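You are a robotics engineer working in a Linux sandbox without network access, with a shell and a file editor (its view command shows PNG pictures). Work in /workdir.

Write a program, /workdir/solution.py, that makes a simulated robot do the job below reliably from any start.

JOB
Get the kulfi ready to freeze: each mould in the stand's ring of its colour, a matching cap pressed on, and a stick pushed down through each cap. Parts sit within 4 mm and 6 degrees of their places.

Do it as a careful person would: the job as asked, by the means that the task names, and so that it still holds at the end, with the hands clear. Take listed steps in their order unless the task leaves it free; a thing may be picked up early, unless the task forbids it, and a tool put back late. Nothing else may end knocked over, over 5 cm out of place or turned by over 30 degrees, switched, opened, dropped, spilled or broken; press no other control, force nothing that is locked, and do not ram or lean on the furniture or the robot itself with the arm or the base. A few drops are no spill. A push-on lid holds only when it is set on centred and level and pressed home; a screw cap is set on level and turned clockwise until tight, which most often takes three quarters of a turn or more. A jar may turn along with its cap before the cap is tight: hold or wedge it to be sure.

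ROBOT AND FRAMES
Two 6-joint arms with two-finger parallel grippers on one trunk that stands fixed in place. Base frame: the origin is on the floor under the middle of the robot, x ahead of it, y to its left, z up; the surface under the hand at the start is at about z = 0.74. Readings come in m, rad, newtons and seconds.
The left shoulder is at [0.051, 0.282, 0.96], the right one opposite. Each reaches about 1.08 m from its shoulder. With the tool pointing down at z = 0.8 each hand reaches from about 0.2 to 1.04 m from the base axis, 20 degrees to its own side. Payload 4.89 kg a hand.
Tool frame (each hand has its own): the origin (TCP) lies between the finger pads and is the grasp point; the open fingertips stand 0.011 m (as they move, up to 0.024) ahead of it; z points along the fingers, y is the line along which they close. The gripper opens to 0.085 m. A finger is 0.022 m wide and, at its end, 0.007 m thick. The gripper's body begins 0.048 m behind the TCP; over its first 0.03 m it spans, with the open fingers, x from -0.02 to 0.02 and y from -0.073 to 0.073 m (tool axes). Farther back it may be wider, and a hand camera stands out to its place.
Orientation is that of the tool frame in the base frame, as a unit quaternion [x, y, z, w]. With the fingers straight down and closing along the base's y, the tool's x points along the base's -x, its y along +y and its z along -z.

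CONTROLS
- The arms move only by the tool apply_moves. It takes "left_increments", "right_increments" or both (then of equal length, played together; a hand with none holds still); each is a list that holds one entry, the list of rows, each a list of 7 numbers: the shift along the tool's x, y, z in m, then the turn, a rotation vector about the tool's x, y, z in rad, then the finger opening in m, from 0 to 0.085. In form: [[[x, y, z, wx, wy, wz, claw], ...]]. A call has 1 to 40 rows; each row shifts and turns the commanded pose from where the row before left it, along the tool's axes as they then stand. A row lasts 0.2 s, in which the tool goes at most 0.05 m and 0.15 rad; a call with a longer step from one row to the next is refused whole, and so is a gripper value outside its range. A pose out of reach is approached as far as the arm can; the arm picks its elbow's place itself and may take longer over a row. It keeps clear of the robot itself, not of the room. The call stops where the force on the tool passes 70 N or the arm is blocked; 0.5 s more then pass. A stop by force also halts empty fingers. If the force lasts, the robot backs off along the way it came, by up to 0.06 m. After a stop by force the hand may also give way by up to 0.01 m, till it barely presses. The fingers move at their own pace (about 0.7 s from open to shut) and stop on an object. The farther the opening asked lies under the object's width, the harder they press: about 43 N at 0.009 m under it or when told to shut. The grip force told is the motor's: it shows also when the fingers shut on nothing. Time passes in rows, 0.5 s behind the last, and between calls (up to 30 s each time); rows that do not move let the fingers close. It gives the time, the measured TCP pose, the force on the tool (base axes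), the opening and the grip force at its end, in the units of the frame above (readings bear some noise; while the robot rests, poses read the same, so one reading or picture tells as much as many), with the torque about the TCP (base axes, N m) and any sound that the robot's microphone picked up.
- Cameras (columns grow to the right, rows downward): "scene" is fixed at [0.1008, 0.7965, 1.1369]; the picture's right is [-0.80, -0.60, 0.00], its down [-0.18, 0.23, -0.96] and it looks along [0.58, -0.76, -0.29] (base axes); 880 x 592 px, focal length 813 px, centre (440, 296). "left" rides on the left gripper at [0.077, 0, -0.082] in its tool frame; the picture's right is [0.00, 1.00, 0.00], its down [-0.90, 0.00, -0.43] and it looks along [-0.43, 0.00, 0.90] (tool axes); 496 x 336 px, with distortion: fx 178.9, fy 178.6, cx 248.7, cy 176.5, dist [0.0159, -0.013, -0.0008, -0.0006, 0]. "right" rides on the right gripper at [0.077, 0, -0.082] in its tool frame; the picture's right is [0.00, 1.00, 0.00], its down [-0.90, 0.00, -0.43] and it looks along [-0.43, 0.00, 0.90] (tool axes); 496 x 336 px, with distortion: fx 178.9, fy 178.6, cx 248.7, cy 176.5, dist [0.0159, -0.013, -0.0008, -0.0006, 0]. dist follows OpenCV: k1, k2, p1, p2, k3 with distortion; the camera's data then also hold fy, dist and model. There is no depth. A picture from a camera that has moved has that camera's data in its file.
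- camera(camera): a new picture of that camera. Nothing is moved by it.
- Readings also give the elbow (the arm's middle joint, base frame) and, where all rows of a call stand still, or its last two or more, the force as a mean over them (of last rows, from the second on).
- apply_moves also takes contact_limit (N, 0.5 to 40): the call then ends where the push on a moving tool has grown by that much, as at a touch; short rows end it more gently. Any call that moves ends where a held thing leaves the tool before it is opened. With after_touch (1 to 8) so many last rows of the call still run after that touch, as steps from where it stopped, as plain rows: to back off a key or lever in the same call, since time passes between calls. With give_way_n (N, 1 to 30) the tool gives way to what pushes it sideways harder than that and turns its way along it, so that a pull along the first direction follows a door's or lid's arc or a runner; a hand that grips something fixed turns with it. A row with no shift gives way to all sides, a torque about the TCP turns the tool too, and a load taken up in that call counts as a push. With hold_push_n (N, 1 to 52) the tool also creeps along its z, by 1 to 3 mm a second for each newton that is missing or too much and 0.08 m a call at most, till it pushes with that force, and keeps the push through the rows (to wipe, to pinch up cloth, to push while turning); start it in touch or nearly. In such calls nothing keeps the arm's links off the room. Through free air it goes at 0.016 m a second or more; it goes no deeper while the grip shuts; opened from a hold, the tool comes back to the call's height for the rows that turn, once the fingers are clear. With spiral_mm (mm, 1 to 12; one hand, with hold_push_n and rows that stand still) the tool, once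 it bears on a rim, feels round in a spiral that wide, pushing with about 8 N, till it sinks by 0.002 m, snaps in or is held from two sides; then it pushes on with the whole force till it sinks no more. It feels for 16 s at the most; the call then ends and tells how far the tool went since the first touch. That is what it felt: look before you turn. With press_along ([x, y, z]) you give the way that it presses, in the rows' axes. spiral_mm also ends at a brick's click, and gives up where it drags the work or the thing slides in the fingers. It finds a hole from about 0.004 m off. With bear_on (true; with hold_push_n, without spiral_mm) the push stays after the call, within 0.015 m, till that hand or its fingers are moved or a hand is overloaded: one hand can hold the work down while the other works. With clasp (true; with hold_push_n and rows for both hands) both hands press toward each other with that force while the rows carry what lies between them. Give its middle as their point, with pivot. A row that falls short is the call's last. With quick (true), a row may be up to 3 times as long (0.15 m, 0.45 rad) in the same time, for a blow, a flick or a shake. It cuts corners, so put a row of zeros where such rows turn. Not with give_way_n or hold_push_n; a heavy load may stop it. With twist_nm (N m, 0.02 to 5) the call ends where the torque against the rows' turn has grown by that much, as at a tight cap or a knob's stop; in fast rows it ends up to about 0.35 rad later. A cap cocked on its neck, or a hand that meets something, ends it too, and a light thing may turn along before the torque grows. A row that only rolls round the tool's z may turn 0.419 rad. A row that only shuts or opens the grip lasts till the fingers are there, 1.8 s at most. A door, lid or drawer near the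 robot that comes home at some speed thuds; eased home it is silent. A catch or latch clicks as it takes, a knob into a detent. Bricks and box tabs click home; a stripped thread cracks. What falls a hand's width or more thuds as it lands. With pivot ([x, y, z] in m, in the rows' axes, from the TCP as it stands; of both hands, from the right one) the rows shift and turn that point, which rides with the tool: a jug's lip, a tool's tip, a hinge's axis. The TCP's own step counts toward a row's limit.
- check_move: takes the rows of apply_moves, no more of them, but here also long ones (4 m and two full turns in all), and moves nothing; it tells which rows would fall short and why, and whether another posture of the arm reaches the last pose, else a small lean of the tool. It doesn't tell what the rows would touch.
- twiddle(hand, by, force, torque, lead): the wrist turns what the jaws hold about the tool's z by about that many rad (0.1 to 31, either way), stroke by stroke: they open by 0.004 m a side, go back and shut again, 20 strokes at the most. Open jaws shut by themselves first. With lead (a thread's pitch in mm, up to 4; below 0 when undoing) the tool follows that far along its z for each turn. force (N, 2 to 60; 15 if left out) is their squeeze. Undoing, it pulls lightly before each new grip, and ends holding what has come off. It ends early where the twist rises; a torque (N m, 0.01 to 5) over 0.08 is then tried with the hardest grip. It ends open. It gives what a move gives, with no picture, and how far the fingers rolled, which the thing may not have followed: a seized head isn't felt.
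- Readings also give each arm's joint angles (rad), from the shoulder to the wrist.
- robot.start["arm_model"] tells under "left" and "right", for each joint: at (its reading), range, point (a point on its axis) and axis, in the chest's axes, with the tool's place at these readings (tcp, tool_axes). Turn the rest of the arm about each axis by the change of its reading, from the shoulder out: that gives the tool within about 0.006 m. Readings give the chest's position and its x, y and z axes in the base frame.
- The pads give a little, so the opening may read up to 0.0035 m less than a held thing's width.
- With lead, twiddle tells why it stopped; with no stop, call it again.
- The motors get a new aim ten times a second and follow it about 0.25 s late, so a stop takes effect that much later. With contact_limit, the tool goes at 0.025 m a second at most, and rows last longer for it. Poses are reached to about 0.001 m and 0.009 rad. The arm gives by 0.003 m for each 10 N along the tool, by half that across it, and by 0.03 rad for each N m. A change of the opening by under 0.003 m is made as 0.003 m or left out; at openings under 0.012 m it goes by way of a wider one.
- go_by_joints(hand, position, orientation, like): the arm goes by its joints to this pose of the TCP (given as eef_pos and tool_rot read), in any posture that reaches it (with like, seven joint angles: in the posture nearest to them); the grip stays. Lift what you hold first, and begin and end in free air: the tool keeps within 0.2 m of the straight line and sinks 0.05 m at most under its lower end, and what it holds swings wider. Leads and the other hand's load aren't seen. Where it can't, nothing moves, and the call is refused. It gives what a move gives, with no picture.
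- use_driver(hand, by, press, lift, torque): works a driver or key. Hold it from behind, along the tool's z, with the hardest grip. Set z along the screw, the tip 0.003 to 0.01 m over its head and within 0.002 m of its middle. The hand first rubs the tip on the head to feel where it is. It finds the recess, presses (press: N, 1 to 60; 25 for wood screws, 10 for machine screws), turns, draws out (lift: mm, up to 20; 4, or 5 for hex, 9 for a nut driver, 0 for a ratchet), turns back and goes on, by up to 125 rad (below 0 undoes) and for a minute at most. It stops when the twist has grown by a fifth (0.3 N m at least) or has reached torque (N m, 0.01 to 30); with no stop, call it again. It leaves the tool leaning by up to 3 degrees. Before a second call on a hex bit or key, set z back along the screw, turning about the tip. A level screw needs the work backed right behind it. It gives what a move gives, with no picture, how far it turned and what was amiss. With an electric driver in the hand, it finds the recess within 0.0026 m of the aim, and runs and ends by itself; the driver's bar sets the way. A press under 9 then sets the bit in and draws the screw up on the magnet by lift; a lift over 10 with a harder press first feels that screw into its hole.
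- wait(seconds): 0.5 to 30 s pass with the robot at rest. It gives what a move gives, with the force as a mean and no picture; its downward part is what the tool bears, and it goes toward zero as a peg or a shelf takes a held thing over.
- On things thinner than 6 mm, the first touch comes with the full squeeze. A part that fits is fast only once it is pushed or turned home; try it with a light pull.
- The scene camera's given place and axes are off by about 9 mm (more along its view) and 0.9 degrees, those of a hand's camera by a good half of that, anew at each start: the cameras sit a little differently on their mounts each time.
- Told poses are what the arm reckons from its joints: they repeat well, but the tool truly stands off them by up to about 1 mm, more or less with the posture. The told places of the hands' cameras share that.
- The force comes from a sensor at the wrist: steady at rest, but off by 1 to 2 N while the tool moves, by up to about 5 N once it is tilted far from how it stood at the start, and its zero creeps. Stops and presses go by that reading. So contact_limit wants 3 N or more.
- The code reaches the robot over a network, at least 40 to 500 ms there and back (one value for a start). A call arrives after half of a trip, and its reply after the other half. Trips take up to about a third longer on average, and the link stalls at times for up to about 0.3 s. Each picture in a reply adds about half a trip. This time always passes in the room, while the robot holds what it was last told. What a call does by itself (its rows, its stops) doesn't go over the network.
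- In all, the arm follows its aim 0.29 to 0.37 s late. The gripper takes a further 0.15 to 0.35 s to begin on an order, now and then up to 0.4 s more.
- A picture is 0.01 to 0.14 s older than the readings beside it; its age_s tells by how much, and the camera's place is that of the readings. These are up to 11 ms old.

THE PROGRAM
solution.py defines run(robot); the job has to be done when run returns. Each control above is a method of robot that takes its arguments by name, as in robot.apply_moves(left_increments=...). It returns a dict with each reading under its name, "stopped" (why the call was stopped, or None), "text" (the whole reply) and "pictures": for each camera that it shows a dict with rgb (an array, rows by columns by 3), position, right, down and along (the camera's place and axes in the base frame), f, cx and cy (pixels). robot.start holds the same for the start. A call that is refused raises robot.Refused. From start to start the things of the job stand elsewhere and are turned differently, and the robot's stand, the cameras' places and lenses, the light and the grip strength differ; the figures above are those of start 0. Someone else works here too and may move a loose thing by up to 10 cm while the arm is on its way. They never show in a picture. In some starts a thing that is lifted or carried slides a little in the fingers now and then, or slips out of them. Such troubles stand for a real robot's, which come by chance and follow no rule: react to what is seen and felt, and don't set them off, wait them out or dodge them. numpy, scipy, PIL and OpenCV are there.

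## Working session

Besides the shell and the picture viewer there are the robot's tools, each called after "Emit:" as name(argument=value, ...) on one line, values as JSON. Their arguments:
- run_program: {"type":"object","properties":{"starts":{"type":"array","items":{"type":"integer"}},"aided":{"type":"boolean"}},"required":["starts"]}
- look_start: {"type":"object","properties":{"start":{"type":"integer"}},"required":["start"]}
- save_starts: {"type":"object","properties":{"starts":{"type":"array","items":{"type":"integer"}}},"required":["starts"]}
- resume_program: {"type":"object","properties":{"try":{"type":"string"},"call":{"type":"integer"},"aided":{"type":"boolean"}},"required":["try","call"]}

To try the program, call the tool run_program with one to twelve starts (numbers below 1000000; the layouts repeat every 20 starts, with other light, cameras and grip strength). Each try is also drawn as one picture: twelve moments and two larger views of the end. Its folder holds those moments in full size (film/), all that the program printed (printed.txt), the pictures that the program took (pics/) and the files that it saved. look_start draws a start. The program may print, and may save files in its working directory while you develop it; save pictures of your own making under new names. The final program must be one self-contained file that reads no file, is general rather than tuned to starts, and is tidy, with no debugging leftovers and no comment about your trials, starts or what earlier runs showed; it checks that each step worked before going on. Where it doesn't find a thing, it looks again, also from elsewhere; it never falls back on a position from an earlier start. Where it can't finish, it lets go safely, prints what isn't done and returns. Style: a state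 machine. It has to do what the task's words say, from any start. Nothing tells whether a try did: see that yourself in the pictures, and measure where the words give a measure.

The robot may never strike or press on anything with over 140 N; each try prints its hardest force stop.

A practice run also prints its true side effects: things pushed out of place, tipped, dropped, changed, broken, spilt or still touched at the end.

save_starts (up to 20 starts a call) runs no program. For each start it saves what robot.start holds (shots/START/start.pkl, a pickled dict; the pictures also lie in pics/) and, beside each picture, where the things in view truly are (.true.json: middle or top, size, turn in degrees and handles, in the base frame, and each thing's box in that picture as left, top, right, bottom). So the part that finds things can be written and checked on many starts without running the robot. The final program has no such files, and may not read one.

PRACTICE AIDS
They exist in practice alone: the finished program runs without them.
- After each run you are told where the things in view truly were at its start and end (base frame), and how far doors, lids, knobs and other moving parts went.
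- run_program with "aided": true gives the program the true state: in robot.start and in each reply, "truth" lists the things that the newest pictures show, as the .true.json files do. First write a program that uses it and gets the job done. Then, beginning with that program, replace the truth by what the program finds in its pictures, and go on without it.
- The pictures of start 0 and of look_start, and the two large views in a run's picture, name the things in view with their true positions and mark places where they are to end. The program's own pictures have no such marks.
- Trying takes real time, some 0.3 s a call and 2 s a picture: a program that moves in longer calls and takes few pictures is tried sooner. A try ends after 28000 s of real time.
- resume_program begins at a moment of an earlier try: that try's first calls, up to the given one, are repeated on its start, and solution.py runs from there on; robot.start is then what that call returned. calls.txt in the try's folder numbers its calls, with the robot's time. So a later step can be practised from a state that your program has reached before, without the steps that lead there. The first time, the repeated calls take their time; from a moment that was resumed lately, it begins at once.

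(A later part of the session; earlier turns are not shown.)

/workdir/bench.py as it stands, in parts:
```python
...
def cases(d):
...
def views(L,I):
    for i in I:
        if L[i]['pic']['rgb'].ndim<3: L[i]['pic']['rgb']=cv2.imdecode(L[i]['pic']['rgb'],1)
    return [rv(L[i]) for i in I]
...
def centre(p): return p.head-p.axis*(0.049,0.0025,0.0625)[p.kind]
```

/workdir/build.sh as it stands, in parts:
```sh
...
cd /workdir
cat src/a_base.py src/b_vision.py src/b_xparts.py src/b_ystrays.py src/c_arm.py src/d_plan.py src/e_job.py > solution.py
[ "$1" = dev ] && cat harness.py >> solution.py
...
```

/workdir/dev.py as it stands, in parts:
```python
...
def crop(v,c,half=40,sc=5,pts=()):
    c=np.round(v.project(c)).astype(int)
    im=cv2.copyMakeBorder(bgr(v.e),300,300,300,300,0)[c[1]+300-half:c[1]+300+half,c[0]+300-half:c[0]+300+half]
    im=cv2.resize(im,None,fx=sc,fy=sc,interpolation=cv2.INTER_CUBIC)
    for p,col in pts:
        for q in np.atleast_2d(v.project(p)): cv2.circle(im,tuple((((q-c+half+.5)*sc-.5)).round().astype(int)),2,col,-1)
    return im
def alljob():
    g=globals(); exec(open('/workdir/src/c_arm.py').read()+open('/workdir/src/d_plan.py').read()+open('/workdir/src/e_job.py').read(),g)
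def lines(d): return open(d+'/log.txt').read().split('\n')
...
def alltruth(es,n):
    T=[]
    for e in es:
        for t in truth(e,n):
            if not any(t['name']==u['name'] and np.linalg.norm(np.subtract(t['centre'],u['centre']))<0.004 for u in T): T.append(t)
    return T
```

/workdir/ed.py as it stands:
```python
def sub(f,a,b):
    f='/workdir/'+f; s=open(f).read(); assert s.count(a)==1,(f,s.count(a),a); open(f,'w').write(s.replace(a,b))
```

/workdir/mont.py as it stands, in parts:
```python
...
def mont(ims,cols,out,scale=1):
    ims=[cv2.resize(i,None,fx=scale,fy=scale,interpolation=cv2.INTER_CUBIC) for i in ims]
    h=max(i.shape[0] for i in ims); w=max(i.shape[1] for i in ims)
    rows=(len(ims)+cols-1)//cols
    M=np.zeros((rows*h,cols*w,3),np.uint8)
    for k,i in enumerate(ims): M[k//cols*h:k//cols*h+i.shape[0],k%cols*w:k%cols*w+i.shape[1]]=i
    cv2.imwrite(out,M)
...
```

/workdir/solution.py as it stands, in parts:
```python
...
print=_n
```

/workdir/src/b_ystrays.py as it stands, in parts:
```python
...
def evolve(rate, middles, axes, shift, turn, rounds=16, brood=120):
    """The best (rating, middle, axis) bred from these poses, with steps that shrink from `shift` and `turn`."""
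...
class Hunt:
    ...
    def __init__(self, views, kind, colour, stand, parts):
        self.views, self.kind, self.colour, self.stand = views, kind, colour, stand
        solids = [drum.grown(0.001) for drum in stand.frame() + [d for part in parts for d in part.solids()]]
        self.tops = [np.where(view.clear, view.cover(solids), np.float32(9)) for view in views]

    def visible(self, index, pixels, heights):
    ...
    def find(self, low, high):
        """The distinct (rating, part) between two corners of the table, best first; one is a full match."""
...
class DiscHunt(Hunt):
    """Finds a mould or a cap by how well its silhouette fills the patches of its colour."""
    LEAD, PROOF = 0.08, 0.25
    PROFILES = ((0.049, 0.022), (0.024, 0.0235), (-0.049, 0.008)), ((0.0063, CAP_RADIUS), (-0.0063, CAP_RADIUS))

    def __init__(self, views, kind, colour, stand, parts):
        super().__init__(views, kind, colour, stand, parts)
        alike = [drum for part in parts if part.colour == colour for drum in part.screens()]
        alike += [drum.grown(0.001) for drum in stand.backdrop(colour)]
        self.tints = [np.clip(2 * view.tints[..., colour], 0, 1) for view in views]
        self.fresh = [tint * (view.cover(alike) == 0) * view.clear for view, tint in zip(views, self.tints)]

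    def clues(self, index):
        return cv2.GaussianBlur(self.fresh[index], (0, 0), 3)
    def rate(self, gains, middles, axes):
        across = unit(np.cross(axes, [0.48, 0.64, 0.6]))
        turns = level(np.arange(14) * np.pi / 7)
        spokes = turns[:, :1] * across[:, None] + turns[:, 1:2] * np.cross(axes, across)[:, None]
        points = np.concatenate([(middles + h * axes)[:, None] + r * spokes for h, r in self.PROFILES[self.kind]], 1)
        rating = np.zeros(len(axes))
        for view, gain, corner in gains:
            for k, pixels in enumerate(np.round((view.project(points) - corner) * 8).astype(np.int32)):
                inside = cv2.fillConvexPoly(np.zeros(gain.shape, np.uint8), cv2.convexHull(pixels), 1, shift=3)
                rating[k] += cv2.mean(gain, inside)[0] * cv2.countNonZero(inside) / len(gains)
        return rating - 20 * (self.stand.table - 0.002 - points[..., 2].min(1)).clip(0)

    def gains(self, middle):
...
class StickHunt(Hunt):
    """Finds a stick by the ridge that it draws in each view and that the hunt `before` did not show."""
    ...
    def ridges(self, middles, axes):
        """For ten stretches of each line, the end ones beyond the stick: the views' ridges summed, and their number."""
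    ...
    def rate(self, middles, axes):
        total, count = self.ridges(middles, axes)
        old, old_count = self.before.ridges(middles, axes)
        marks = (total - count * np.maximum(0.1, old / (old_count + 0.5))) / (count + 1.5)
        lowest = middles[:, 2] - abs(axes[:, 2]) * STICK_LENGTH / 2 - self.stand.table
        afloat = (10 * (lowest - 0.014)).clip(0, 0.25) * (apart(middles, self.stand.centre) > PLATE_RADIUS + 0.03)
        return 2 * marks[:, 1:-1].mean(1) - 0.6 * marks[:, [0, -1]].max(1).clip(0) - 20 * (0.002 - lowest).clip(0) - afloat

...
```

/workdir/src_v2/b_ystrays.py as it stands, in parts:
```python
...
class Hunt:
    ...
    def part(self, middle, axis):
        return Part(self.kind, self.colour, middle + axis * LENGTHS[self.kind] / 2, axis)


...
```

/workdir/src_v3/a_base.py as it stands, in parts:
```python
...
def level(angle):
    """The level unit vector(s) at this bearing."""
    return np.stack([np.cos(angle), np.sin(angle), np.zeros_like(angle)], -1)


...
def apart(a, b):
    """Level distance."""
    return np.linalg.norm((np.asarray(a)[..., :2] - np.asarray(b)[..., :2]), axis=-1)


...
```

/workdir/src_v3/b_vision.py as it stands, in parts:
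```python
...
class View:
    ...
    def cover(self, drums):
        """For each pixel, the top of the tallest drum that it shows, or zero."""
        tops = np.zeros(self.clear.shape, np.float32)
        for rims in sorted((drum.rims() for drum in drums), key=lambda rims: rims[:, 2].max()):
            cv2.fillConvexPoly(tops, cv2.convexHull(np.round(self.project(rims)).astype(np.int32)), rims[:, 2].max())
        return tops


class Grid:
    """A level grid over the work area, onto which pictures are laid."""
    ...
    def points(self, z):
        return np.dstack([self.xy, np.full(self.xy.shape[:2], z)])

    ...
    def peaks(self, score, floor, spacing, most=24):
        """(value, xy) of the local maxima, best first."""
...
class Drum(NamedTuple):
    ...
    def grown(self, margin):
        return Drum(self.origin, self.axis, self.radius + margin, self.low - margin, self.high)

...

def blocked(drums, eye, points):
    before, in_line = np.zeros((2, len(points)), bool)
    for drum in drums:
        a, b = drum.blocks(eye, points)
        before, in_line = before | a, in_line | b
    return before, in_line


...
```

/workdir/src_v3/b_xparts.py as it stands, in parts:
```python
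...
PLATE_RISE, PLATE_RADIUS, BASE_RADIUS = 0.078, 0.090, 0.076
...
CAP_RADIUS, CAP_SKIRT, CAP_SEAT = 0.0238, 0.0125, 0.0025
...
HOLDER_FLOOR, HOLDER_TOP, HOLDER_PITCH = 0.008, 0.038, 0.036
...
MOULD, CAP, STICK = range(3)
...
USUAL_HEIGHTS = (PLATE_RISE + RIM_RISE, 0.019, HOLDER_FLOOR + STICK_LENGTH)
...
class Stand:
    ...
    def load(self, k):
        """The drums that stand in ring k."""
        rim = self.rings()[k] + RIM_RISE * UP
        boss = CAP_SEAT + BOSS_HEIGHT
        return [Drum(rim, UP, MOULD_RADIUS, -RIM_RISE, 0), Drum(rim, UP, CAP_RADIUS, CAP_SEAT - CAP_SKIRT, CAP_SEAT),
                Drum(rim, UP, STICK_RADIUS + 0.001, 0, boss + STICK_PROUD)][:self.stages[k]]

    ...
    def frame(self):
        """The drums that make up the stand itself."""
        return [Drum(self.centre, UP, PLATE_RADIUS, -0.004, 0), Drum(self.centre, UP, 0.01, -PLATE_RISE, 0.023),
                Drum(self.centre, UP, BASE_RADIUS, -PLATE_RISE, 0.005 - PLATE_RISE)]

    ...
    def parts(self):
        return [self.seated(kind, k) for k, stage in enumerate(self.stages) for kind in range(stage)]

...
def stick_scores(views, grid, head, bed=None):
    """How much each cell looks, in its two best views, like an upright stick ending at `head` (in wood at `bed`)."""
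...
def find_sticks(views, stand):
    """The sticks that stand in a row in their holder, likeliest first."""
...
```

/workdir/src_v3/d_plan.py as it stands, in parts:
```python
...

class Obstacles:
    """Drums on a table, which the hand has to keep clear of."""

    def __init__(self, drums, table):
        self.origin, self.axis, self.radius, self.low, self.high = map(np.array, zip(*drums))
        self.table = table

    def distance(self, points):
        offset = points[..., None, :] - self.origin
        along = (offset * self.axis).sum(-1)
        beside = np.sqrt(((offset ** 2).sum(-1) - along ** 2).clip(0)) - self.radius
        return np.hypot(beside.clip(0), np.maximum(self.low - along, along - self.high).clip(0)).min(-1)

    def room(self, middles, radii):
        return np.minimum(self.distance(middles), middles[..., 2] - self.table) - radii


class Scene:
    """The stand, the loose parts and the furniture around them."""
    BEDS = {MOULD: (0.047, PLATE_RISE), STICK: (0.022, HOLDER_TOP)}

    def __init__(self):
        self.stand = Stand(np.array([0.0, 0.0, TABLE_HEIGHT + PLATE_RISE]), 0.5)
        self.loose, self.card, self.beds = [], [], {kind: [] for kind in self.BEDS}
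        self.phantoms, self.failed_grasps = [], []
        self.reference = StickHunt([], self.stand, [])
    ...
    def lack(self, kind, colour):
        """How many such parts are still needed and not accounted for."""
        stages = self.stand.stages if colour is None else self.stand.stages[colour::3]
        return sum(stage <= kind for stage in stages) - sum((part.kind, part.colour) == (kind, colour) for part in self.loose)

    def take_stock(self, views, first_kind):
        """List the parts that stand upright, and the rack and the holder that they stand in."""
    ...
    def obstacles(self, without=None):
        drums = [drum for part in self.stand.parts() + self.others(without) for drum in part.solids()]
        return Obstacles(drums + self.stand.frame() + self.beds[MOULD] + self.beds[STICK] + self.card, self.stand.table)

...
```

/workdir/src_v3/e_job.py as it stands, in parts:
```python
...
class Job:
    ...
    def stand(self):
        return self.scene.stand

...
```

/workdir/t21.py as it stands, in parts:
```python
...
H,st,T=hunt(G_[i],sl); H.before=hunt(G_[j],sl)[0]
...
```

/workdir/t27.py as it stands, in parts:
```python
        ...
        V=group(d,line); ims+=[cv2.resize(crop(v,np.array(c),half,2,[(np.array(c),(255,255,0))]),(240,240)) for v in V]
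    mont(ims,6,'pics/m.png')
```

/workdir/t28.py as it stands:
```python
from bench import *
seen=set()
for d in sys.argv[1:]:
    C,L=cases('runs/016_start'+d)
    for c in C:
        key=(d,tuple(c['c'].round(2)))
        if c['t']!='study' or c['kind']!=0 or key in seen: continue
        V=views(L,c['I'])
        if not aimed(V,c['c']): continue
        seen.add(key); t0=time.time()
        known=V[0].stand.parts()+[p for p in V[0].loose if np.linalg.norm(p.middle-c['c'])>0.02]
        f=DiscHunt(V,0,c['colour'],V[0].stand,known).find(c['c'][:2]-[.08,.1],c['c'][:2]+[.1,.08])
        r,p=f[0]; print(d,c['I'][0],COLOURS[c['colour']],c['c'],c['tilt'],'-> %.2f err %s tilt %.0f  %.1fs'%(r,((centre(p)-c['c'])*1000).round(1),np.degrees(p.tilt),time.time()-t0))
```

```bash
cd /workdir && python3 - <<'F'
from ed import sub
s=open('src/d_plan.py').read()
a=s.index('class Obstacles:'); b=s.index('class Scene:')
obs=s[a:b]; open('src/d_plan.py','w').write(s[:a]+s[b:])
obs=obs.replace('Drums on a table, which the hand has to keep clear of.','Drums on a table, which other things have to keep clear of.')
sub('src/b_vision.py','def blocked(drums, eye, points):',obs+'def blocked(drums, eye, points):')
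sub('src/b_ystrays.py','''        self.views, self.kind, self.colour, self.stand = views, kind, colour, stand
        solids = [drum.grown(0.001) for drum in stand.frame() + [d for part in parts for d in part.solids()]]
        self.tops = [np.where(view.clear, view.cover(solids), np.float32(9)) for view in views]
''','''        self.views, self.kind, self.colour, self.stand = tuple(views), kind, colour, stand
        plate, *solids = stand.frame() + [drum for part in parts for drum in part.solids()]
        self.obstacles = Obstacles(solids, stand.table)
        self.tops = [np.where(view.clear, view.cover(drum.grown(0.001) for drum in (plate, *solids)), np.float32(9))
                     for view in views]

    def overlap(self, middles, axes, cores):
        """How deep each pose reaches into other things, by the (place along the axis, radius) of some cores."""
        along, radii = np.transpose(cores)
        return (radii - self.obstacles.distance(middles[:, None] + along[:, None] * axes[:, None])).clip(0).max(1)
''')
sub('src/b_ystrays.py','''        return rating - 20 * (self.stand.table - 0.002 - points[..., 2].min(1)).clip(0)
''','''        sunk = (self.stand.table - 0.002 - points[..., 2].min(1)).clip(0)
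        return rating - 20 * (sunk + self.overlap(middles, axes, self.CORES[self.kind]))
''')
sub('src/b_ystrays.py','''((0.0063, CAP_RADIUS), (-0.0063, CAP_RADIUS))
''','''((0.0063, CAP_RADIUS), (-0.0063, CAP_RADIUS))
    CORES = ((0.03, 0.015), (0.01, 0.015), (-0.01, 0.011), (-0.03, 0.007)), ((0.006, 0.001),)
''')
F
python3 t28.py 67 71
cat > t30.py <<'F'
from bench import *
for d in sys.argv[1:]:
    C,L=cases('runs/016_start'+d); seen=set(); R=None
    for c in C:
        key=(c['t'],tuple((c['c']/0.02).round()))
        if c['kind']!=2 or key in seen or c['t']!='survey': continue
        seen.add(key); V=views(L,c['I']); S=Scene(); S.stand=V[-1].stand
        if R is None: RV=views(L,c['ref']); R=StickHunt(RV,RV[-1].stand,RV[-1].stand.parts()+RV[-1].loose)
        S.take_stock(V,2); t0=time.time()
        H=StickHunt(V,S.stand,S.stand.parts()+S.loose,R); m=S.stand.centre[:2]
        def show(f): return ' '.join('%.2f%s'%(r,'*'*int(np.linalg.norm(p.middle-c['c'])<0.03)) for r,p in f[:6])
        print(d,c['I'][0],c['c'],c['tilt'],'lack',S.lack(2,None),'| wide',show(H.find(m-[.36,.6],m+[.3,.55])),'| near',show(H.find(m-.17,m+.17)),'%.0fs'%(time.time()-t0),flush=True)
F
(timeout 560 python3 t30.py 60 65 69 > o1.txt 2>&1 & timeout 560 python3 t30.py 64 66 70 71 > o2.txt 2>&1; wait); cat o1.txt o2.txt
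```

```text
67 44 pink [0.798 0.628 0.758] 79 -> 1.23 err [ 1.4 -0.2 -1.2] tilt 78  4.3s
67 67 pink [0.817 0.636 0.759] 77 -> 1.14 err [ 0.  -0.7 -1.1] tilt 76  4.2s
67 141 orange [0.451 0.199 0.789] 180 -> 0.62 err [-0.8 -0.8 -1.1] tilt 179  4.6s
71 52 green [0.766 0.386 0.833] 82 -> 1.18 err [ 1.7  0.2 -1.1] tilt 83  7.1s
71 69 green [0.77  0.384 0.833] 83 -> 1.15 err [ 0.2 -0.9 -1.5] tilt 81  6.1s
71 96 green [0.686 0.353 0.832] 81 -> 0.63 err [ 2.6  0.6 -1.5] tilt 83  7.1s
71 102 green [0.502 0.058 0.757] 78 -> 1.22 err [-0.9 -0.2 -0.5] tilt 78  2.6s
60 366 [0.595 0.179 0.821] 90 lack 1 | wide 0.54 0.48 0.32 0.18 | near 0.59 0.44* 0.41 0.28 0.25 32s
60 416 [0.586 0.054 0.743] 90 lack 2 | wide 1.11* 0.38 0.38 0.34 0.32 0.15 | near 1.11* 0.41 0.27 0.01 33s
60 454 [0.569 0.15  0.824] 96 lack 2 | wide 0.81* 0.55 0.42 0.41 0.36 0.29 | near 0.81* 0.63 0.44 0.42 0.41 0.30 34s
60 519 [0.574 0.072 0.743] 90 lack 1 | wide 1.21* 0.51 0.34 0.34 0.28 0.23 | near 1.21* 0.62 0.40 0.39 0.39 35s
65 262 [0.656 0.056 0.743] 90 lack 1 | wide 1.19* 0.47 0.37 0.30 0.21 | near 1.19* 0.47 0.41 35s
65 287 [0.647 0.06  0.743] 90 lack 1 | wide 1.12* 0.39 0.37 0.35 0.28 0.22 | near 1.12* 0.48 0.40 0.28 0.20 37s
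65 379 [0.651 0.07  0.743] 90 lack 0 | wide 1.15* 0.60 0.41 0.39 0.32 0.16 | near 1.15* 0.39 0.34 0.32 0.31 34s
69 317 [0.511 0.22  0.787] 137 lack 0 | wide 0.93* 0.46 0.35 0.33 0.31 0.30 | near 0.92* 0.37 0.31 0.11 -0.00 31s
69 338 [0.575 0.195 0.821] 90 lack 1 | wide 0.99 0.48 0.46 0.45 0.30 0.28 | near 0.99 0.71* 0.42 0.41 0.29 33s
64 305 [0.671 0.047 0.748] 95 lack 1 | wide 1.01* 0.46 0.41 0.37 0.34 0.34 | near 1.01* 0.42 0.39 0.37 0.33 0.17 34s
64 347 [0.74  0.183 0.743] 90 lack 1 | wide 1.13* 0.41 0.40 0.32 0.25 0.24 | near 1.13* 0.51 0.41 0.40 0.27 0.12 34s
66 158 [0.562 0.007 0.743] 90 lack 1 | wide 1.16* 0.48 0.27 0.27 0.20 | near 1.16* 0.34 0.33 0.21 33s
66 302 [0.38  0.038 0.743] 90 lack 1 | wide 0.93* 0.48 0.46 0.27 0.27 0.21 | near 0.93* 0.32 0.28 0.24 0.06 30s
66 327 [0.444 0.185 0.743] 90 lack 1 | wide 1.13* 0.61 0.49 0.24 0.20 | near 1.13* 0.42 0.40 0.33 0.22 32s
70 190 [0.571 0.096 0.821] 90 lack 1 | wide 0.56 0.48 0.29 0.27 0.26 0.19 | near 0.34 0.31 0.26 0.21 0.20* 0.17 34s
71 309 [0.696 0.239 0.743] 90 lack 1 | wide 1.17* 0.47 0.35 0.30 0.29 0.20 | near 1.17* 0.43 0.42 0.17 36s
71 365 [0.681 0.188 0.743] 90 lack 1 | wide 1.18* 0.55 0.44 0.28 0.15 | near 1.18* 0.27 0.21 35s
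71 394 [0.62  0.245 0.743] 90 lack 1 | wide 1.07* 0.53 0.42 0.29 0.26 0.16 | near 1.07* 0.49 0.43 0.39 0.39 0.20 35s
```

```bash
cd /workdir && cat > t31.py <<'F'
from bench import *
for d in sys.argv[1:]:
    L=pickle.load(open('runs/016_start'+d+'/log.pkl','rb')); I=[i for i,e in enumerate(L) if e['tag']=='survey' and L[i-1]['tag']!='survey' and 3 in e['stand'][2]]; seen=set()
    for i in I:
        if L[i+7]['tag']!='survey': continue
        V=views(L,range(i,i+8)); st=V[-1].stand
        T=[np.array(t['centre']) for t in alltruth(L[i:i+8],'kulfi stick') if t['tilt']<5 and t['centre'][2]<0.82]
        if (len(T),sum(s==3 for s in st.stages)) in seen and len(T)>1: continue
        seen.add((len(T),sum(s==3 for s in st.stages)))
        grid, head = Grid(pitch=0.002), st.table + USUAL_HEIGHTS[STICK]
        score = stick_scores(V, grid, head, st.table + HOLDER_TOP)*(apart(grid.xy, st.centre) > PLATE_RADIUS)
        F=find_sticks(V,st); tr=lambda xy:'*'*any(apart(t,xy)<0.006 for t in T)
        print(d,i,'true',len(T),'| peaks',' '.join('%.2f%s'%(v,tr(xy)) for v,xy in grid.peaks(score,0.35,0.02,8)),'| found',' '.join(tr(p.head) or str(p.head[:2].round(2)) for p in F),flush=True)
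F
(timeout 560 python3 t31.py 60 65 69 > o1.txt 2>&1 & timeout 560 python3 t31.py 64 66 70 71 > o2.txt 2>&1; wait); cat o1.txt o2.txt
```

```text
60 366 true 3 | peaks 0.83* 0.81* 0.78* 0.53 0.42 0.41 0.41 0.40 | found * * *
60 416 true 2 | peaks 0.82* 0.78* | found * *
60 519 true 1 | peaks 0.83* 0.46 0.41 0.40 0.38 0.37 | found * [ 0.68 -0.13]
60 542 true 1 | peaks 0.79* 0.47 0.46 0.42 0.38 | found *
60 571 true 1 | peaks 0.77* | found *
60 606 true 1 | peaks 0.80* 0.55 0.44 0.38 | found *
60 629 true 1 | peaks 0.80* 0.46 0.43 0.41 0.40 0.38 | found * [ 0.67 -0.13]
65 262 true 4 | peaks 0.77* 0.72* 0.71* 0.68* 0.55 0.52 0.45 0.44 | found * * * *
69 317 true 1 | peaks 0.82* 0.55 0.55 0.44 | found *
69 338 true 0 | peaks  | found 
69 366 true 0 | peaks 0.51 0.41 | found [0.69 0.61] [0.67 0.58]
69 385 true 0 | peaks 0.36 | found 
69 404 true 0 | peaks  | found 
64 347 true 2 | peaks 0.84* 0.83* 0.64 0.63 0.56 0.52 0.39 0.39 | found * *
66 158 true 2 | peaks 0.83* 0.77* 0.61 0.58 0.54 0.52 0.45 0.41 | found * *
66 453 true 0 | peaks 0.38 0.38 0.38 0.37 0.37 0.36 0.35 | found 
66 472 true 0 | peaks 0.44 0.42 0.41 0.40 0.39 0.36 | found [0.7  0.41] [0.65 0.47]
66 491 true 0 | peaks 0.40 0.40 | found [0.7  0.31]
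66 510 true 0 | peaks 0.48 0.44 0.42 0.37 0.35 | found [0.67 0.53]
66 529 true 0 | peaks 0.42 0.37 0.37 0.37 0.36 0.35 | found [0.7  0.41]
66 548 true 0 | peaks 0.39 | found 
66 567 true 0 | peaks 0.44 0.41 0.39 0.37 0.36 0.36 0.36 0.35 | found [0.71 0.49] [0.68 0.5 ]
70 190 true 2 | peaks 0.81* 0.72* 0.55 0.50 0.47 0.47 0.46 0.45 | found * *
71 365 true 3 | peaks 0.78* 0.78 0.76 0.63 0.60 0.58 0.56 0.52 | found * [ 0.85 -0.01] [ 0.85 -0.05]
71 394 true 2 | peaks 0.76 0.76 0.64 0.61 0.53 0.50 0.38 0.36 | found [ 0.85 -0.01] [ 0.85 -0.05]
```

```bash
cd /workdir && cat > t32.py <<'F'
from bench import *
for d,i0 in (('70',190),('60',366)):
    C,L=cases('runs/016_start'+d); c=[c for c in C if c['I'][0]==i0 and c['kind']==2][0]
    V=views(L,c['I']); S=Scene(); S.stand=V[-1].stand; RV=views(L,c['ref']); R=StickHunt(RV,RV[-1].stand,RV[-1].stand.parts()+RV[-1].loose)
    S.take_stock(V,2); H=StickHunt(V,S.stand,S.stand.parts()+S.loose,R)
    A=level(np.radians(np.arange(0,180,2.))); M=np.tile(c['c'],(90,1)); r=H.rate(M,A); r_,m,a=evolve(H.rate,M,A,0.002,0.03)
    print(d,r.max(),r_,m,a)
    t,n=H.ridges(m[None],a[None]); print('total',t.round(1),'\ncount',n,'\nold',*[x.round(1) for x in R.ridges(m[None],a[None])])
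    ims=[]
    for k,v in enumerate(V):
        h=StickHunt([v],S.stand,S.stand.parts()+S.loose,R); t,n=h.ridges(m[None],a[None])
        if n.sum()>2:
            print(k,np.where(n,(t+0*n).round(2),-1)[0]); im=crop(v,m,60,3,[(m+a*np.array([[-.0625],[.0625]]),(255,255,0))]); cv2.putText(im,str(k),(4,14),0,0.5,(0,255,255),1); ims.append(im)
    if d=='70': mont(ims[:8],4,'pics/m.png')
F
python3 t32.py
```

```text
70 0.04478260186168697 0.21766224605660153 [0.5697 0.0912 0.8203] [0.9833 0.1819 0.0059]
total [[0.  1.4 0.  0.  3.1 1.5 0.  0.1 1.  0.3]] 
count [[5. 3. 3. 5. 5. 3. 0. 1. 4. 8.]] 
old [[0.  0.  0.  0.  0.  0.  0.  0.  0.2 0.1]] [[4. 3. 6. 6. 7. 6. 0. 4. 7. 8.]]
4 [-1.   -1.   -1.    0.    0.71 -1.   -1.    0.09 -1.   -1.  ]
5 [-1.    0.68  0.    0.    0.58 -1.   -1.   -1.   -1.    0.  ]
9 [-1.    0.72 -1.   -1.    0.66 -1.   -1.   -1.   -1.    0.  ]
10 [ 0.    0.    0.    0.    0.55  0.57 -1.   -1.    0.    0.  ]
11 [-1.   -1.    0.    0.    0.65 -1.   -1.   -1.   -1.   -1.  ]
14 [-1.   -1.   -1.    0.   -1.   -1.   -1.   -1.    0.24  0.  ]
60 0.23940023992866416 0.4477642895289107 [0.5941 0.1857 0.8179] [-0.1441  0.989  -0.0324]
total [[0.  4.9 4.3 6.8 6.2 0.2 0.  1.  1.5 0. ]] 
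count [[ 5.  9. 10. 11.  9.  1.  0.  7.  8.  0.]] 
old [[0.  0.  0.  0.  0.  0.  0.  0.2 0.  0. ]] [[ 7.  8. 11. 11. 10.  0.  0.  3.  5.  0.]]
0 [ 0.    0.72  0.    0.66 -1.   -1.   -1.    0.29  0.11 -1.  ]
1 [-1.    0.75  0.69  0.7   0.53  0.25 -1.    0.    0.34 -1.  ]
5 [-1.    0.59  0.69  0.7   0.69 -1.   -1.   -1.    0.69 -1.  ]
8 [-1.   -1.    0.    0.64  0.75 -1.   -1.   -1.   -1.   -1.  ]
9 [-1.   -1.   -1.    0.09  0.69 -1.   -1.    0.    0.04 -1.  ]
10 [-1.   -1.    0.69  0.75  0.72 -1.   -1.    0.    0.   -1.  ]
11 [ 0.    0.39 -1.    0.63  0.64 -1.   -1.   -1.   -1.   -1.  ]
12 [ 0.    0.18  0.   -1.   -1.   -1.   -1.    0.29  0.   -1.  ]
13 [ 0.    0.77  0.69  0.78 -1.   -1.   -1.   -1.   -1.   -1.  ]
14 [-1.    0.81  0.74  0.8   0.79 -1.   -1.   -1.   -1.   -1.  ]
15 [ 0.    0.    0.51  0.69  0.63 -1.   -1.    0.    0.18 -1.  ]
```

View /workdir/pics/m.png

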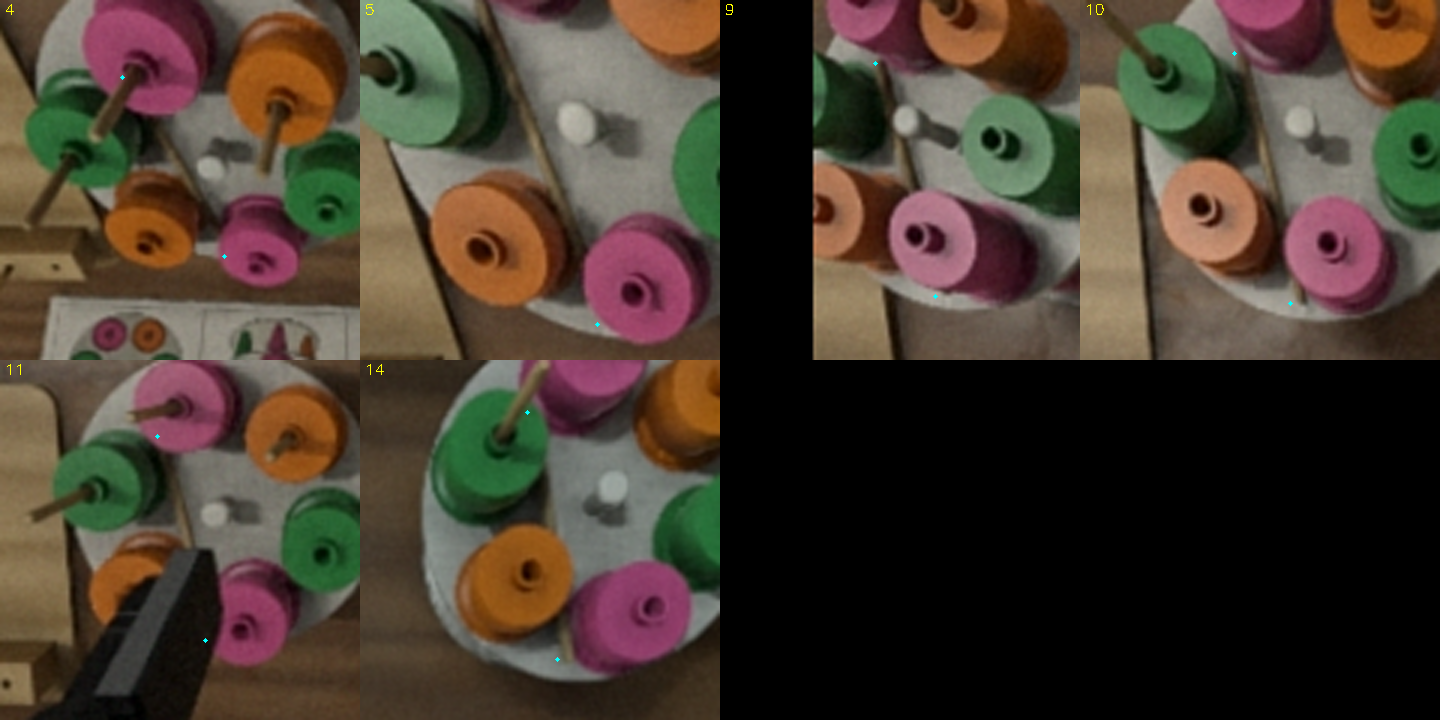

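```bash
cd /workdir; ls; wc -l src/*; cat build.sh mkexp.sh; cat src/a_base.py
```

```text
bench.py
build.sh
dev.py
dump.py
ed.py
exp_collect.py
exp_drop.py
extra_b.py
g1.py
g2.py
harness.py
lib0.py
mkexp.sh
mont.py
o1.txt
o2.txt
pics
runs
shots
solution.py
src
src_v1
src_v2
src_v3
start0
story.py
t1.py
t10.py
t11.py
t12.py
t13.py
t14.py
t15.py
t16.py
t17.py
t18.py
t19.py
t2.py
t20.py
t21.py
t22.py
t23.py
t24.py
t25.py
t26.py
t27.py
t28.py
t29.py
t3.py
t30.py
t31.py
t32.py
t4.py
t5.py
t6.py
t7.py
t8.py
t9.py
vis0.py
   78 src/a_base.py
  258 src/b_vision.py
  358 src/b_xparts.py
  196 src/b_ystrays.py
  157 src/c_arm.py
  249 src/d_plan.py
  505 src/e_job.py
 1801 total
#!/bin/sh
# build.sh dev|final
cd /workdir
cat src/a_base.py src/b_vision.py src/b_xparts.py src/b_ystrays.py src/c_arm.py src/d_plan.py src/e_job.py > solution.py
[ "$1" = dev ] && cat harness.py >> solution.py
python3 -c "import ast;ast.parse(open('solution.py').read())" && wc -l solution.py
#!/bin/sh
# mkexp.sh "(pm,pc,ps)" "extra python"
./build.sh dev >/dev/null; python3 - "$1" "$2" <<'F'
import sys
open('solution.py','a').write(open('exp_drop.py').read().replace('__P__',sys.argv[1]).replace('__X__',sys.argv[2].replace('\\n','\n')))
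import ast; ast.parse(open('solution.py').read())
F
"""Kulfi set: moulds into their rings, caps pressed on, sticks pushed through the caps."""
from collections import Counter
from dataclasses import dataclass, field, replace
from enum import Enum, auto
from itertools import product
from typing import NamedTuple

import cv2
import numpy as np
from scipy.ndimage import gaussian_filter1d, map_coordinates
from scipy.optimize import least_squares, linear_sum_assignment
from scipy.spatial.transform import Rotation

UP = np.array([0.0, 0.0, 1.0])
DOWNWARD = Rotation.from_quat([0, 1, 0, 0])


class Setback(Exception):
    """A step did not work; the state machine may try it again."""


# ------------------------------------------------------------------ geometry

def unit(v):
    return v / np.maximum(np.linalg.norm(v, axis=-1, keepdims=True), 1e-12)


def level(angle):
    """The level unit vector(s) at this bearing."""
    return np.stack([np.cos(angle), np.sin(angle), np.zeros_like(angle)], -1)


def bearing(v):
    return np.arctan2(v[1], v[0])


def wrap(angle):
    return (angle + np.pi) % (2 * np.pi) - np.pi


def apart(a, b):
    """Level distance."""
    return np.linalg.norm((np.asarray(a)[..., :2] - np.asarray(b)[..., :2]), axis=-1)


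def swing(axis):
    """The shortest rotation that takes UP to this unit vector."""
    sine = np.hypot(axis[0], axis[1])
    hinge = np.array([-axis[1], axis[0], 0.0]) / sine if sine > 1e-9 else level(0.0)
    return Rotation.from_rotvec(hinge * np.arctan2(sine, axis[2]))


def attitude(heading, lean=0.0, axis=UP):
    """The tool points down the axis, its camera faces `heading`, its fingers lean that way."""
    return swing(axis) * Rotation.from_euler("ZY", [heading, -lean]) * DOWNWARD


@dataclass(frozen=True)
class Pose:
    p: np.ndarray
    r: Rotation

    def outer(self, local):
        return self.p + self.r.apply(local)

    def inner(self, point):
        return self.r.inv().apply(point - self.p)

    def shifted(self, by):
        return Pose(self.p + by, self.r)

    def at_height(self, z):
        return Pose(np.array([self.p[0], self.p[1], z]), self.r)

    @property
    def back(self):
        """From the fingers toward the wrist."""
        return -self.r.apply(UP)
```

```bash
cd /workdir; cat src/b_vision.py
```

```text
# ------------------------------------------------------------------ pictures

COLOURS = ("pink", "green", "orange")
WHITE, WOOD = 3, 4


class View:
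    """A hand camera's picture, with the camera's place corrected by its measured mount."""

    def __init__(self, picture, arm):
        self.arm, self.tool, self.gap = arm, arm.pose, float(arm.reading("grip_width"))
        self.raw = np.asarray(picture["rgb"], np.uint8)
        self.told_place = np.array(picture["position"], float)
        self.told_axes = Rotation.from_matrix(
            np.array([picture["right"], picture["down"], picture["along"]], float).T).as_matrix()
        self.focal = np.array([picture["f"], picture.get("fy", picture["f"])], float)
        self.centre = np.array([picture["cx"], picture["cy"]], float)
        self.dist = np.array(picture.get("dist", np.zeros(5)), float)
        self.remount(arm.mount)
        self.develop()

    def remount(self, mount):
        self.place = self.told_place + self.told_axes @ mount[:3]
        self.axes = self.told_axes @ Rotation.from_rotvec(mount[3:]).as_matrix()

    def develop(self):
        """White-balance the picture, rate each pixel's colour and mask the fingers."""
        self.rgb = self.raw * self.arm.balance.astype(np.float32)
        r, g, b = cv2.split(cv2.GaussianBlur(self.rgb, (0, 0), 0.7))
        total = r + g + b + 20
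        low, high = np.minimum(np.minimum(r, g), b), np.maximum(np.maximum(r, g), b)
        vivid = np.maximum(((r - g) / self.rgb.mean() - 0.42) / 0.2, ((r - b) / (r + 12) - 0.56) / 0.14)
        self.tints = np.clip(np.dstack([
            np.minimum(0.6 * (r - g), b - g) / total / 0.06,
            (g - np.maximum(r, b)) / total / 0.08,
            np.minimum(vivid, np.minimum(g - b, r - 1.2 * g) / total / 0.03),
            np.minimum((low / (high + 5) - 0.72) / 0.12, (low - 45) / 25),
            ((g - b) / self.rgb.mean() - 0.25) / 0.15]), 0, 1)
        self.tints[..., WOOD] *= 1 - self.tints[..., :3].max(-1)
        self.straw = (2 * g - r - b) / total / 0.03
        self.shade = np.log((cv2.merge([r, g, b]) + 15) / (self.rgb.mean() + 15))
        half = self.gap / 2
        edge = np.array([[0.013, half - 0.002, 0.027 - 0.3 * half], [0.013, half + 0.011, 0.027 - 0.3 * half],
                         [0.015, half + 0.02, 0.005 - 0.3 * half], [0.018, 0.056 + 0.45 * half, -0.035 - 0.3 * half],
                         [0.018, 0.075, -0.075], [0.035, max(half - 0.009, 0.0), -0.075],
                         [-0.013, max(half - 0.002, 0.0), 0.02 - 0.3 * half]])
        self.clear = np.ones(self.raw.shape[:2], np.uint8)
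        for side in (1, -1):
            outline = self.project(self.tool.outer(edge * [1, side, 1]))
            cv2.fillPoly(self.clear, [np.round(outline).astype(np.int32)], 0)
        self.clear[[0, 1, -2, -1]] = self.clear[:, [0, 1, -2, -1]] = self.clear[-45:] = 0

    def project(self, points):
        q = (points - self.place) @ self.axes
        x, y = np.moveaxis(q[..., :2] / np.maximum(q[..., 2:], 1e-3), -1, 0)
        k1, k2, p1, p2, k3 = self.dist
        rr = np.minimum(x * x + y * y, 3.5)
        gain = 1 + rr * (k1 + rr * (k2 + rr * k3))
        bent = [x * gain + 2 * p1 * x * y + p2 * (rr + 2 * x * x),
                y * gain + 2 * p2 * x * y + p1 * (rr + 2 * y * y)]
        return np.stack(bent, -1) * self.focal + self.centre

    def sight(self, pixel):
        """The direction in which a pixel looks."""
        matrix = np.array([[self.focal[0], 0, self.centre[0]], [0, self.focal[1], self.centre[1]], [0, 0, 1]])
        return unit(self.axes @ [*cv2.undistortPoints(np.reshape(pixel, (1, 1, 2)), matrix, self.dist).ravel(), 1])

    def sees(self, pixels):
        """Which pixels lie in the picture and clear of the fingers."""
        column, row = np.moveaxis(np.clip(np.round(pixels), 0, np.array(self.clear.shape[::-1]) - 1), -1, 0)
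        return self.clear[row.astype(int), column.astype(int)] > 0

    def sample(self, image, pixels):
        where = [pixels[..., 1], pixels[..., 0]]
        return np.stack([map_coordinates(image[..., k], where, order=1, mode="nearest")
                         for k in range(image.shape[2])], -1)

    def cover(self, drums):
        """For each pixel, the top of the tallest drum that it shows, or zero."""
        tops = np.zeros(self.clear.shape, np.float32)
        for rims in sorted((drum.rims() for drum in drums), key=lambda rims: rims[:, 2].max()):
            cv2.fillConvexPoly(tops, cv2.convexHull(np.round(self.project(rims)).astype(np.int32)), rims[:, 2].max())
        return tops


class Grid:
    """A level grid over the work area, onto which pictures are laid."""

    def __init__(self, low=(0.28, -0.60), high=(1.06, 0.85), pitch=0.003):
        self.pitch = pitch
        self.xy = np.stack(np.meshgrid(np.arange(low[0], high[0], pitch), np.arange(low[1], high[1], pitch),
                                       indexing="ij"), -1)

    def points(self, z):
        return np.dstack([self.xy, np.full(self.xy.shape[:2], z)])

    def lay(self, view, image, z):
        """The image on the plane at this height, and where it is really seen."""
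        pixels = view.project(self.points(z)).astype(np.float32)
        return np.atleast_3d(cv2.remap(image, pixels, None, cv2.INTER_LINEAR)), view.sees(pixels).astype(np.float32)

    def ring_mean(self, values, seen, inner, outer):
        """Around each cell, the mean over a ring and the share of that ring which is seen."""
        span = int(outer / self.pitch) + 1
        radius = np.hypot(*np.mgrid[-span:span + 1, -span:span + 1]) * self.pitch
        kernel = ((radius >= inner) & (radius <= outer)).astype(np.float32)
        kernel /= kernel.sum()
        share = cv2.filter2D(seen, -1, kernel, borderType=cv2.BORDER_CONSTANT)
        total = cv2.filter2D(values * seen[..., None], -1, kernel, borderType=cv2.BORDER_CONSTANT)
        return total.reshape(values.shape) / np.maximum(share, 0.3)[..., None], share

    def peaks(self, score, floor, spacing, most=24):
        """(value, xy) of the local maxima, best first."""
        score, found = score.copy(), []
        while score.max() > floor and len(found) < most:
            cell = np.unravel_index(score.argmax(), score.shape)
            found.append((float(score[cell]), self.xy[cell]))
            score[apart(self.xy, self.xy[cell]) < spacing] = floor
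        return found


# ------------------------------------------------------------------ fitting outlines

class Drum(NamedTuple):
    """A solid cylinder, from `low` to `high` along its axis."""
    origin: np.ndarray
    axis: np.ndarray
    radius: float
    low: float
    high: float

    def rims(self):
        return np.concatenate([circle(self.origin + h * self.axis, self.axis, self.radius, 24) for h in (self.low, self.high)])

    def grown(self, margin):
        return Drum(self.origin, self.axis, self.radius + margin, self.low - margin, self.high)

    def blocks(self, eye, points, skin=0.0004):
        """Whether the drum lies before each point, and whether on its line of sight at all."""
        start, ray = eye - self.origin, points - eye
        rise, height = ray @ self.axis, start @ self.axis
        rise = np.where(abs(rise) < 1e-9, 1e-9, rise)
        ends = np.sort([(self.low + skin - height) / rise, (self.high - skin - height) / rise], axis=0)
        start, ray = start - height * self.axis, ray - rise[:, None] * self.axis
        square = np.maximum((ray * ray).sum(-1), 1e-12)
        nearest = -(ray @ start) / square
        room = (self.radius - skin) ** 2 - (start @ start - nearest ** 2 * square)
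        half = np.sqrt(np.maximum(room, 0) / square)
        enter, leave = np.maximum(ends[0], nearest - half), np.minimum(ends[1], nearest + half)
        hit = (room > 0) & (enter < leave) & (leave > 0)
        return hit & (enter < 1), hit


class Obstacles:
    """Drums on a table, which other things have to keep clear of."""

    def __init__(self, drums, table):
        self.origin, self.axis, self.radius, self.low, self.high = map(np.array, zip(*drums))
        self.table = table

    def distance(self, points):
        offset = points[..., None, :] - self.origin
        along = (offset * self.axis).sum(-1)
        beside = np.sqrt(((offset ** 2).sum(-1) - along ** 2).clip(0)) - self.radius
        return np.hypot(beside.clip(0), np.maximum(self.low - along, along - self.high).clip(0)).min(-1)

    def room(self, middles, radii):
        return np.minimum(self.distance(middles), middles[..., 2] - self.table) - radii


def blocked(drums, eye, points):
    before, in_line = np.zeros((2, len(points)), bool)
    for drum in drums:
        a, b = drum.blocks(eye, points)
        before, in_line = before | a, in_line | b
    return before, in_line


def circle(centre, axis, radius, count=48):
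    return centre + radius * swing(axis).apply(level(np.arange(count) * 2 * np.pi / count))


@dataclass
class Contour:
    """A circular edge of a model. Where it lies against one of the `own` drums it is left out."""
    points: np.ndarray
    tint: int = None
    own: tuple = ()


def find_edges(view, pixels, normals, tint, reach):
    """For each pixel, how far out along its normal the edge lies, and whether there is one."""
    steps = np.arange(-reach - 1, reach + 1.01, 0.25)
    line = pixels[:, None] + steps[:, None] * normals[:, None]
    profile = np.sqrt(view.sample(view.rgb, line) + 10)
    strength = np.linalg.norm(gaussian_filter1d(profile, 2.5, axis=1, order=1, mode="nearest"), axis=-1) * 4
    if tint is not None:
        tinted = view.sample(view.tints[..., tint:tint + 1], line)[..., 0]
        fall = -gaussian_filter1d(tinted, 4, axis=1, order=1, mode="nearest") * 4
        strength *= np.clip(fall / 0.08, 0.15, 1)
    strength, steps = strength[:, 3:-3], steps[3:-3]
    best = strength.argmax(1)
    inside = (best > 0) & (best < len(steps) - 1)
    best = best.clip(1, len(steps) - 2)
    before, peak, after = (strength[np.arange(len(best)), best + k] for k in (-1, 0, 1))
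    offset = steps[best] + 0.125 * (before - after) / np.minimum(before - 2 * peak + after, -1e-9)
    return offset, inside & (peak > 0.3)


@dataclass
class Fit:
    values: np.ndarray
    support: float
    count: int


def fit_outlines(views, model, guess, leeway, reaches, screens=()):
    """Fit model(values, view) -> (contours, drums) to the edges in the views.

    `leeway` tells how far each value may plausibly lie from the guess; `screens` may hide the model."""
    values = guess = np.array(guess, float)
    support, count = 0.0, 0
    for reach in reaches:
        marks, count = [], 0
        for view in views:
            contours, drums = model(values, view)
            for index, contour in enumerate(contours):
                pixels = view.project(contour.points)
                along = np.roll(pixels, -1, 0) - np.roll(pixels, 1, 0)
                normals = unit(along[:, ::-1] * [1, -1])
                normals *= np.sign(((pixels - pixels.mean(0)) * normals).sum())
                shown = view.sees(pixels) & ~blocked([*drums, *screens], view.place, contour.points)[0]
                shown &= ~blocked(contour.own, view.place, contour.points)[1]
                if shown.any():
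                    offset, sharp = find_edges(view, pixels[shown], normals[shown], contour.tint, reach)
                    kept = np.flatnonzero(shown)[sharp]
                    marks.append((view, index, kept, pixels[kept] + offset[sharp, None] * normals[kept], normals[kept]))
                    count += int(shown.sum())
        if sum(len(mark[2]) for mark in marks) < 12:
            return Fit(values, 0.0, count)

        def misses(trial):
            shapes = {view: model(trial, view)[0] for view in views}
            return np.concatenate([((view.project(shapes[view][index].points[kept]) - edge) * normal).sum(-1)
                                   for view, index, kept, edge, normal in marks])

        gaps = misses(values)
        slopes = np.stack([(misses(values + 1e-6 * e) - gaps) / 1e-6 for e in np.eye(len(values))], -1) * leeway
        step = np.zeros(len(values))
        for scale in np.geomspace(reach, 0.12 * reach + 0.1, 8):
            weight = 1 / (1 + ((gaps + slopes @ step) / scale) ** 2)
            step = np.linalg.solve((slopes.T * weight) @ slopes + np.eye(len(step)),
                                   -(slopes.T * weight) @ gaps - (values - guess) / leeway)
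        values = values + step * leeway
        support = float((abs(gaps + slopes @ step) < 0.7).sum() / count)
    return Fit(values, support, count)
```

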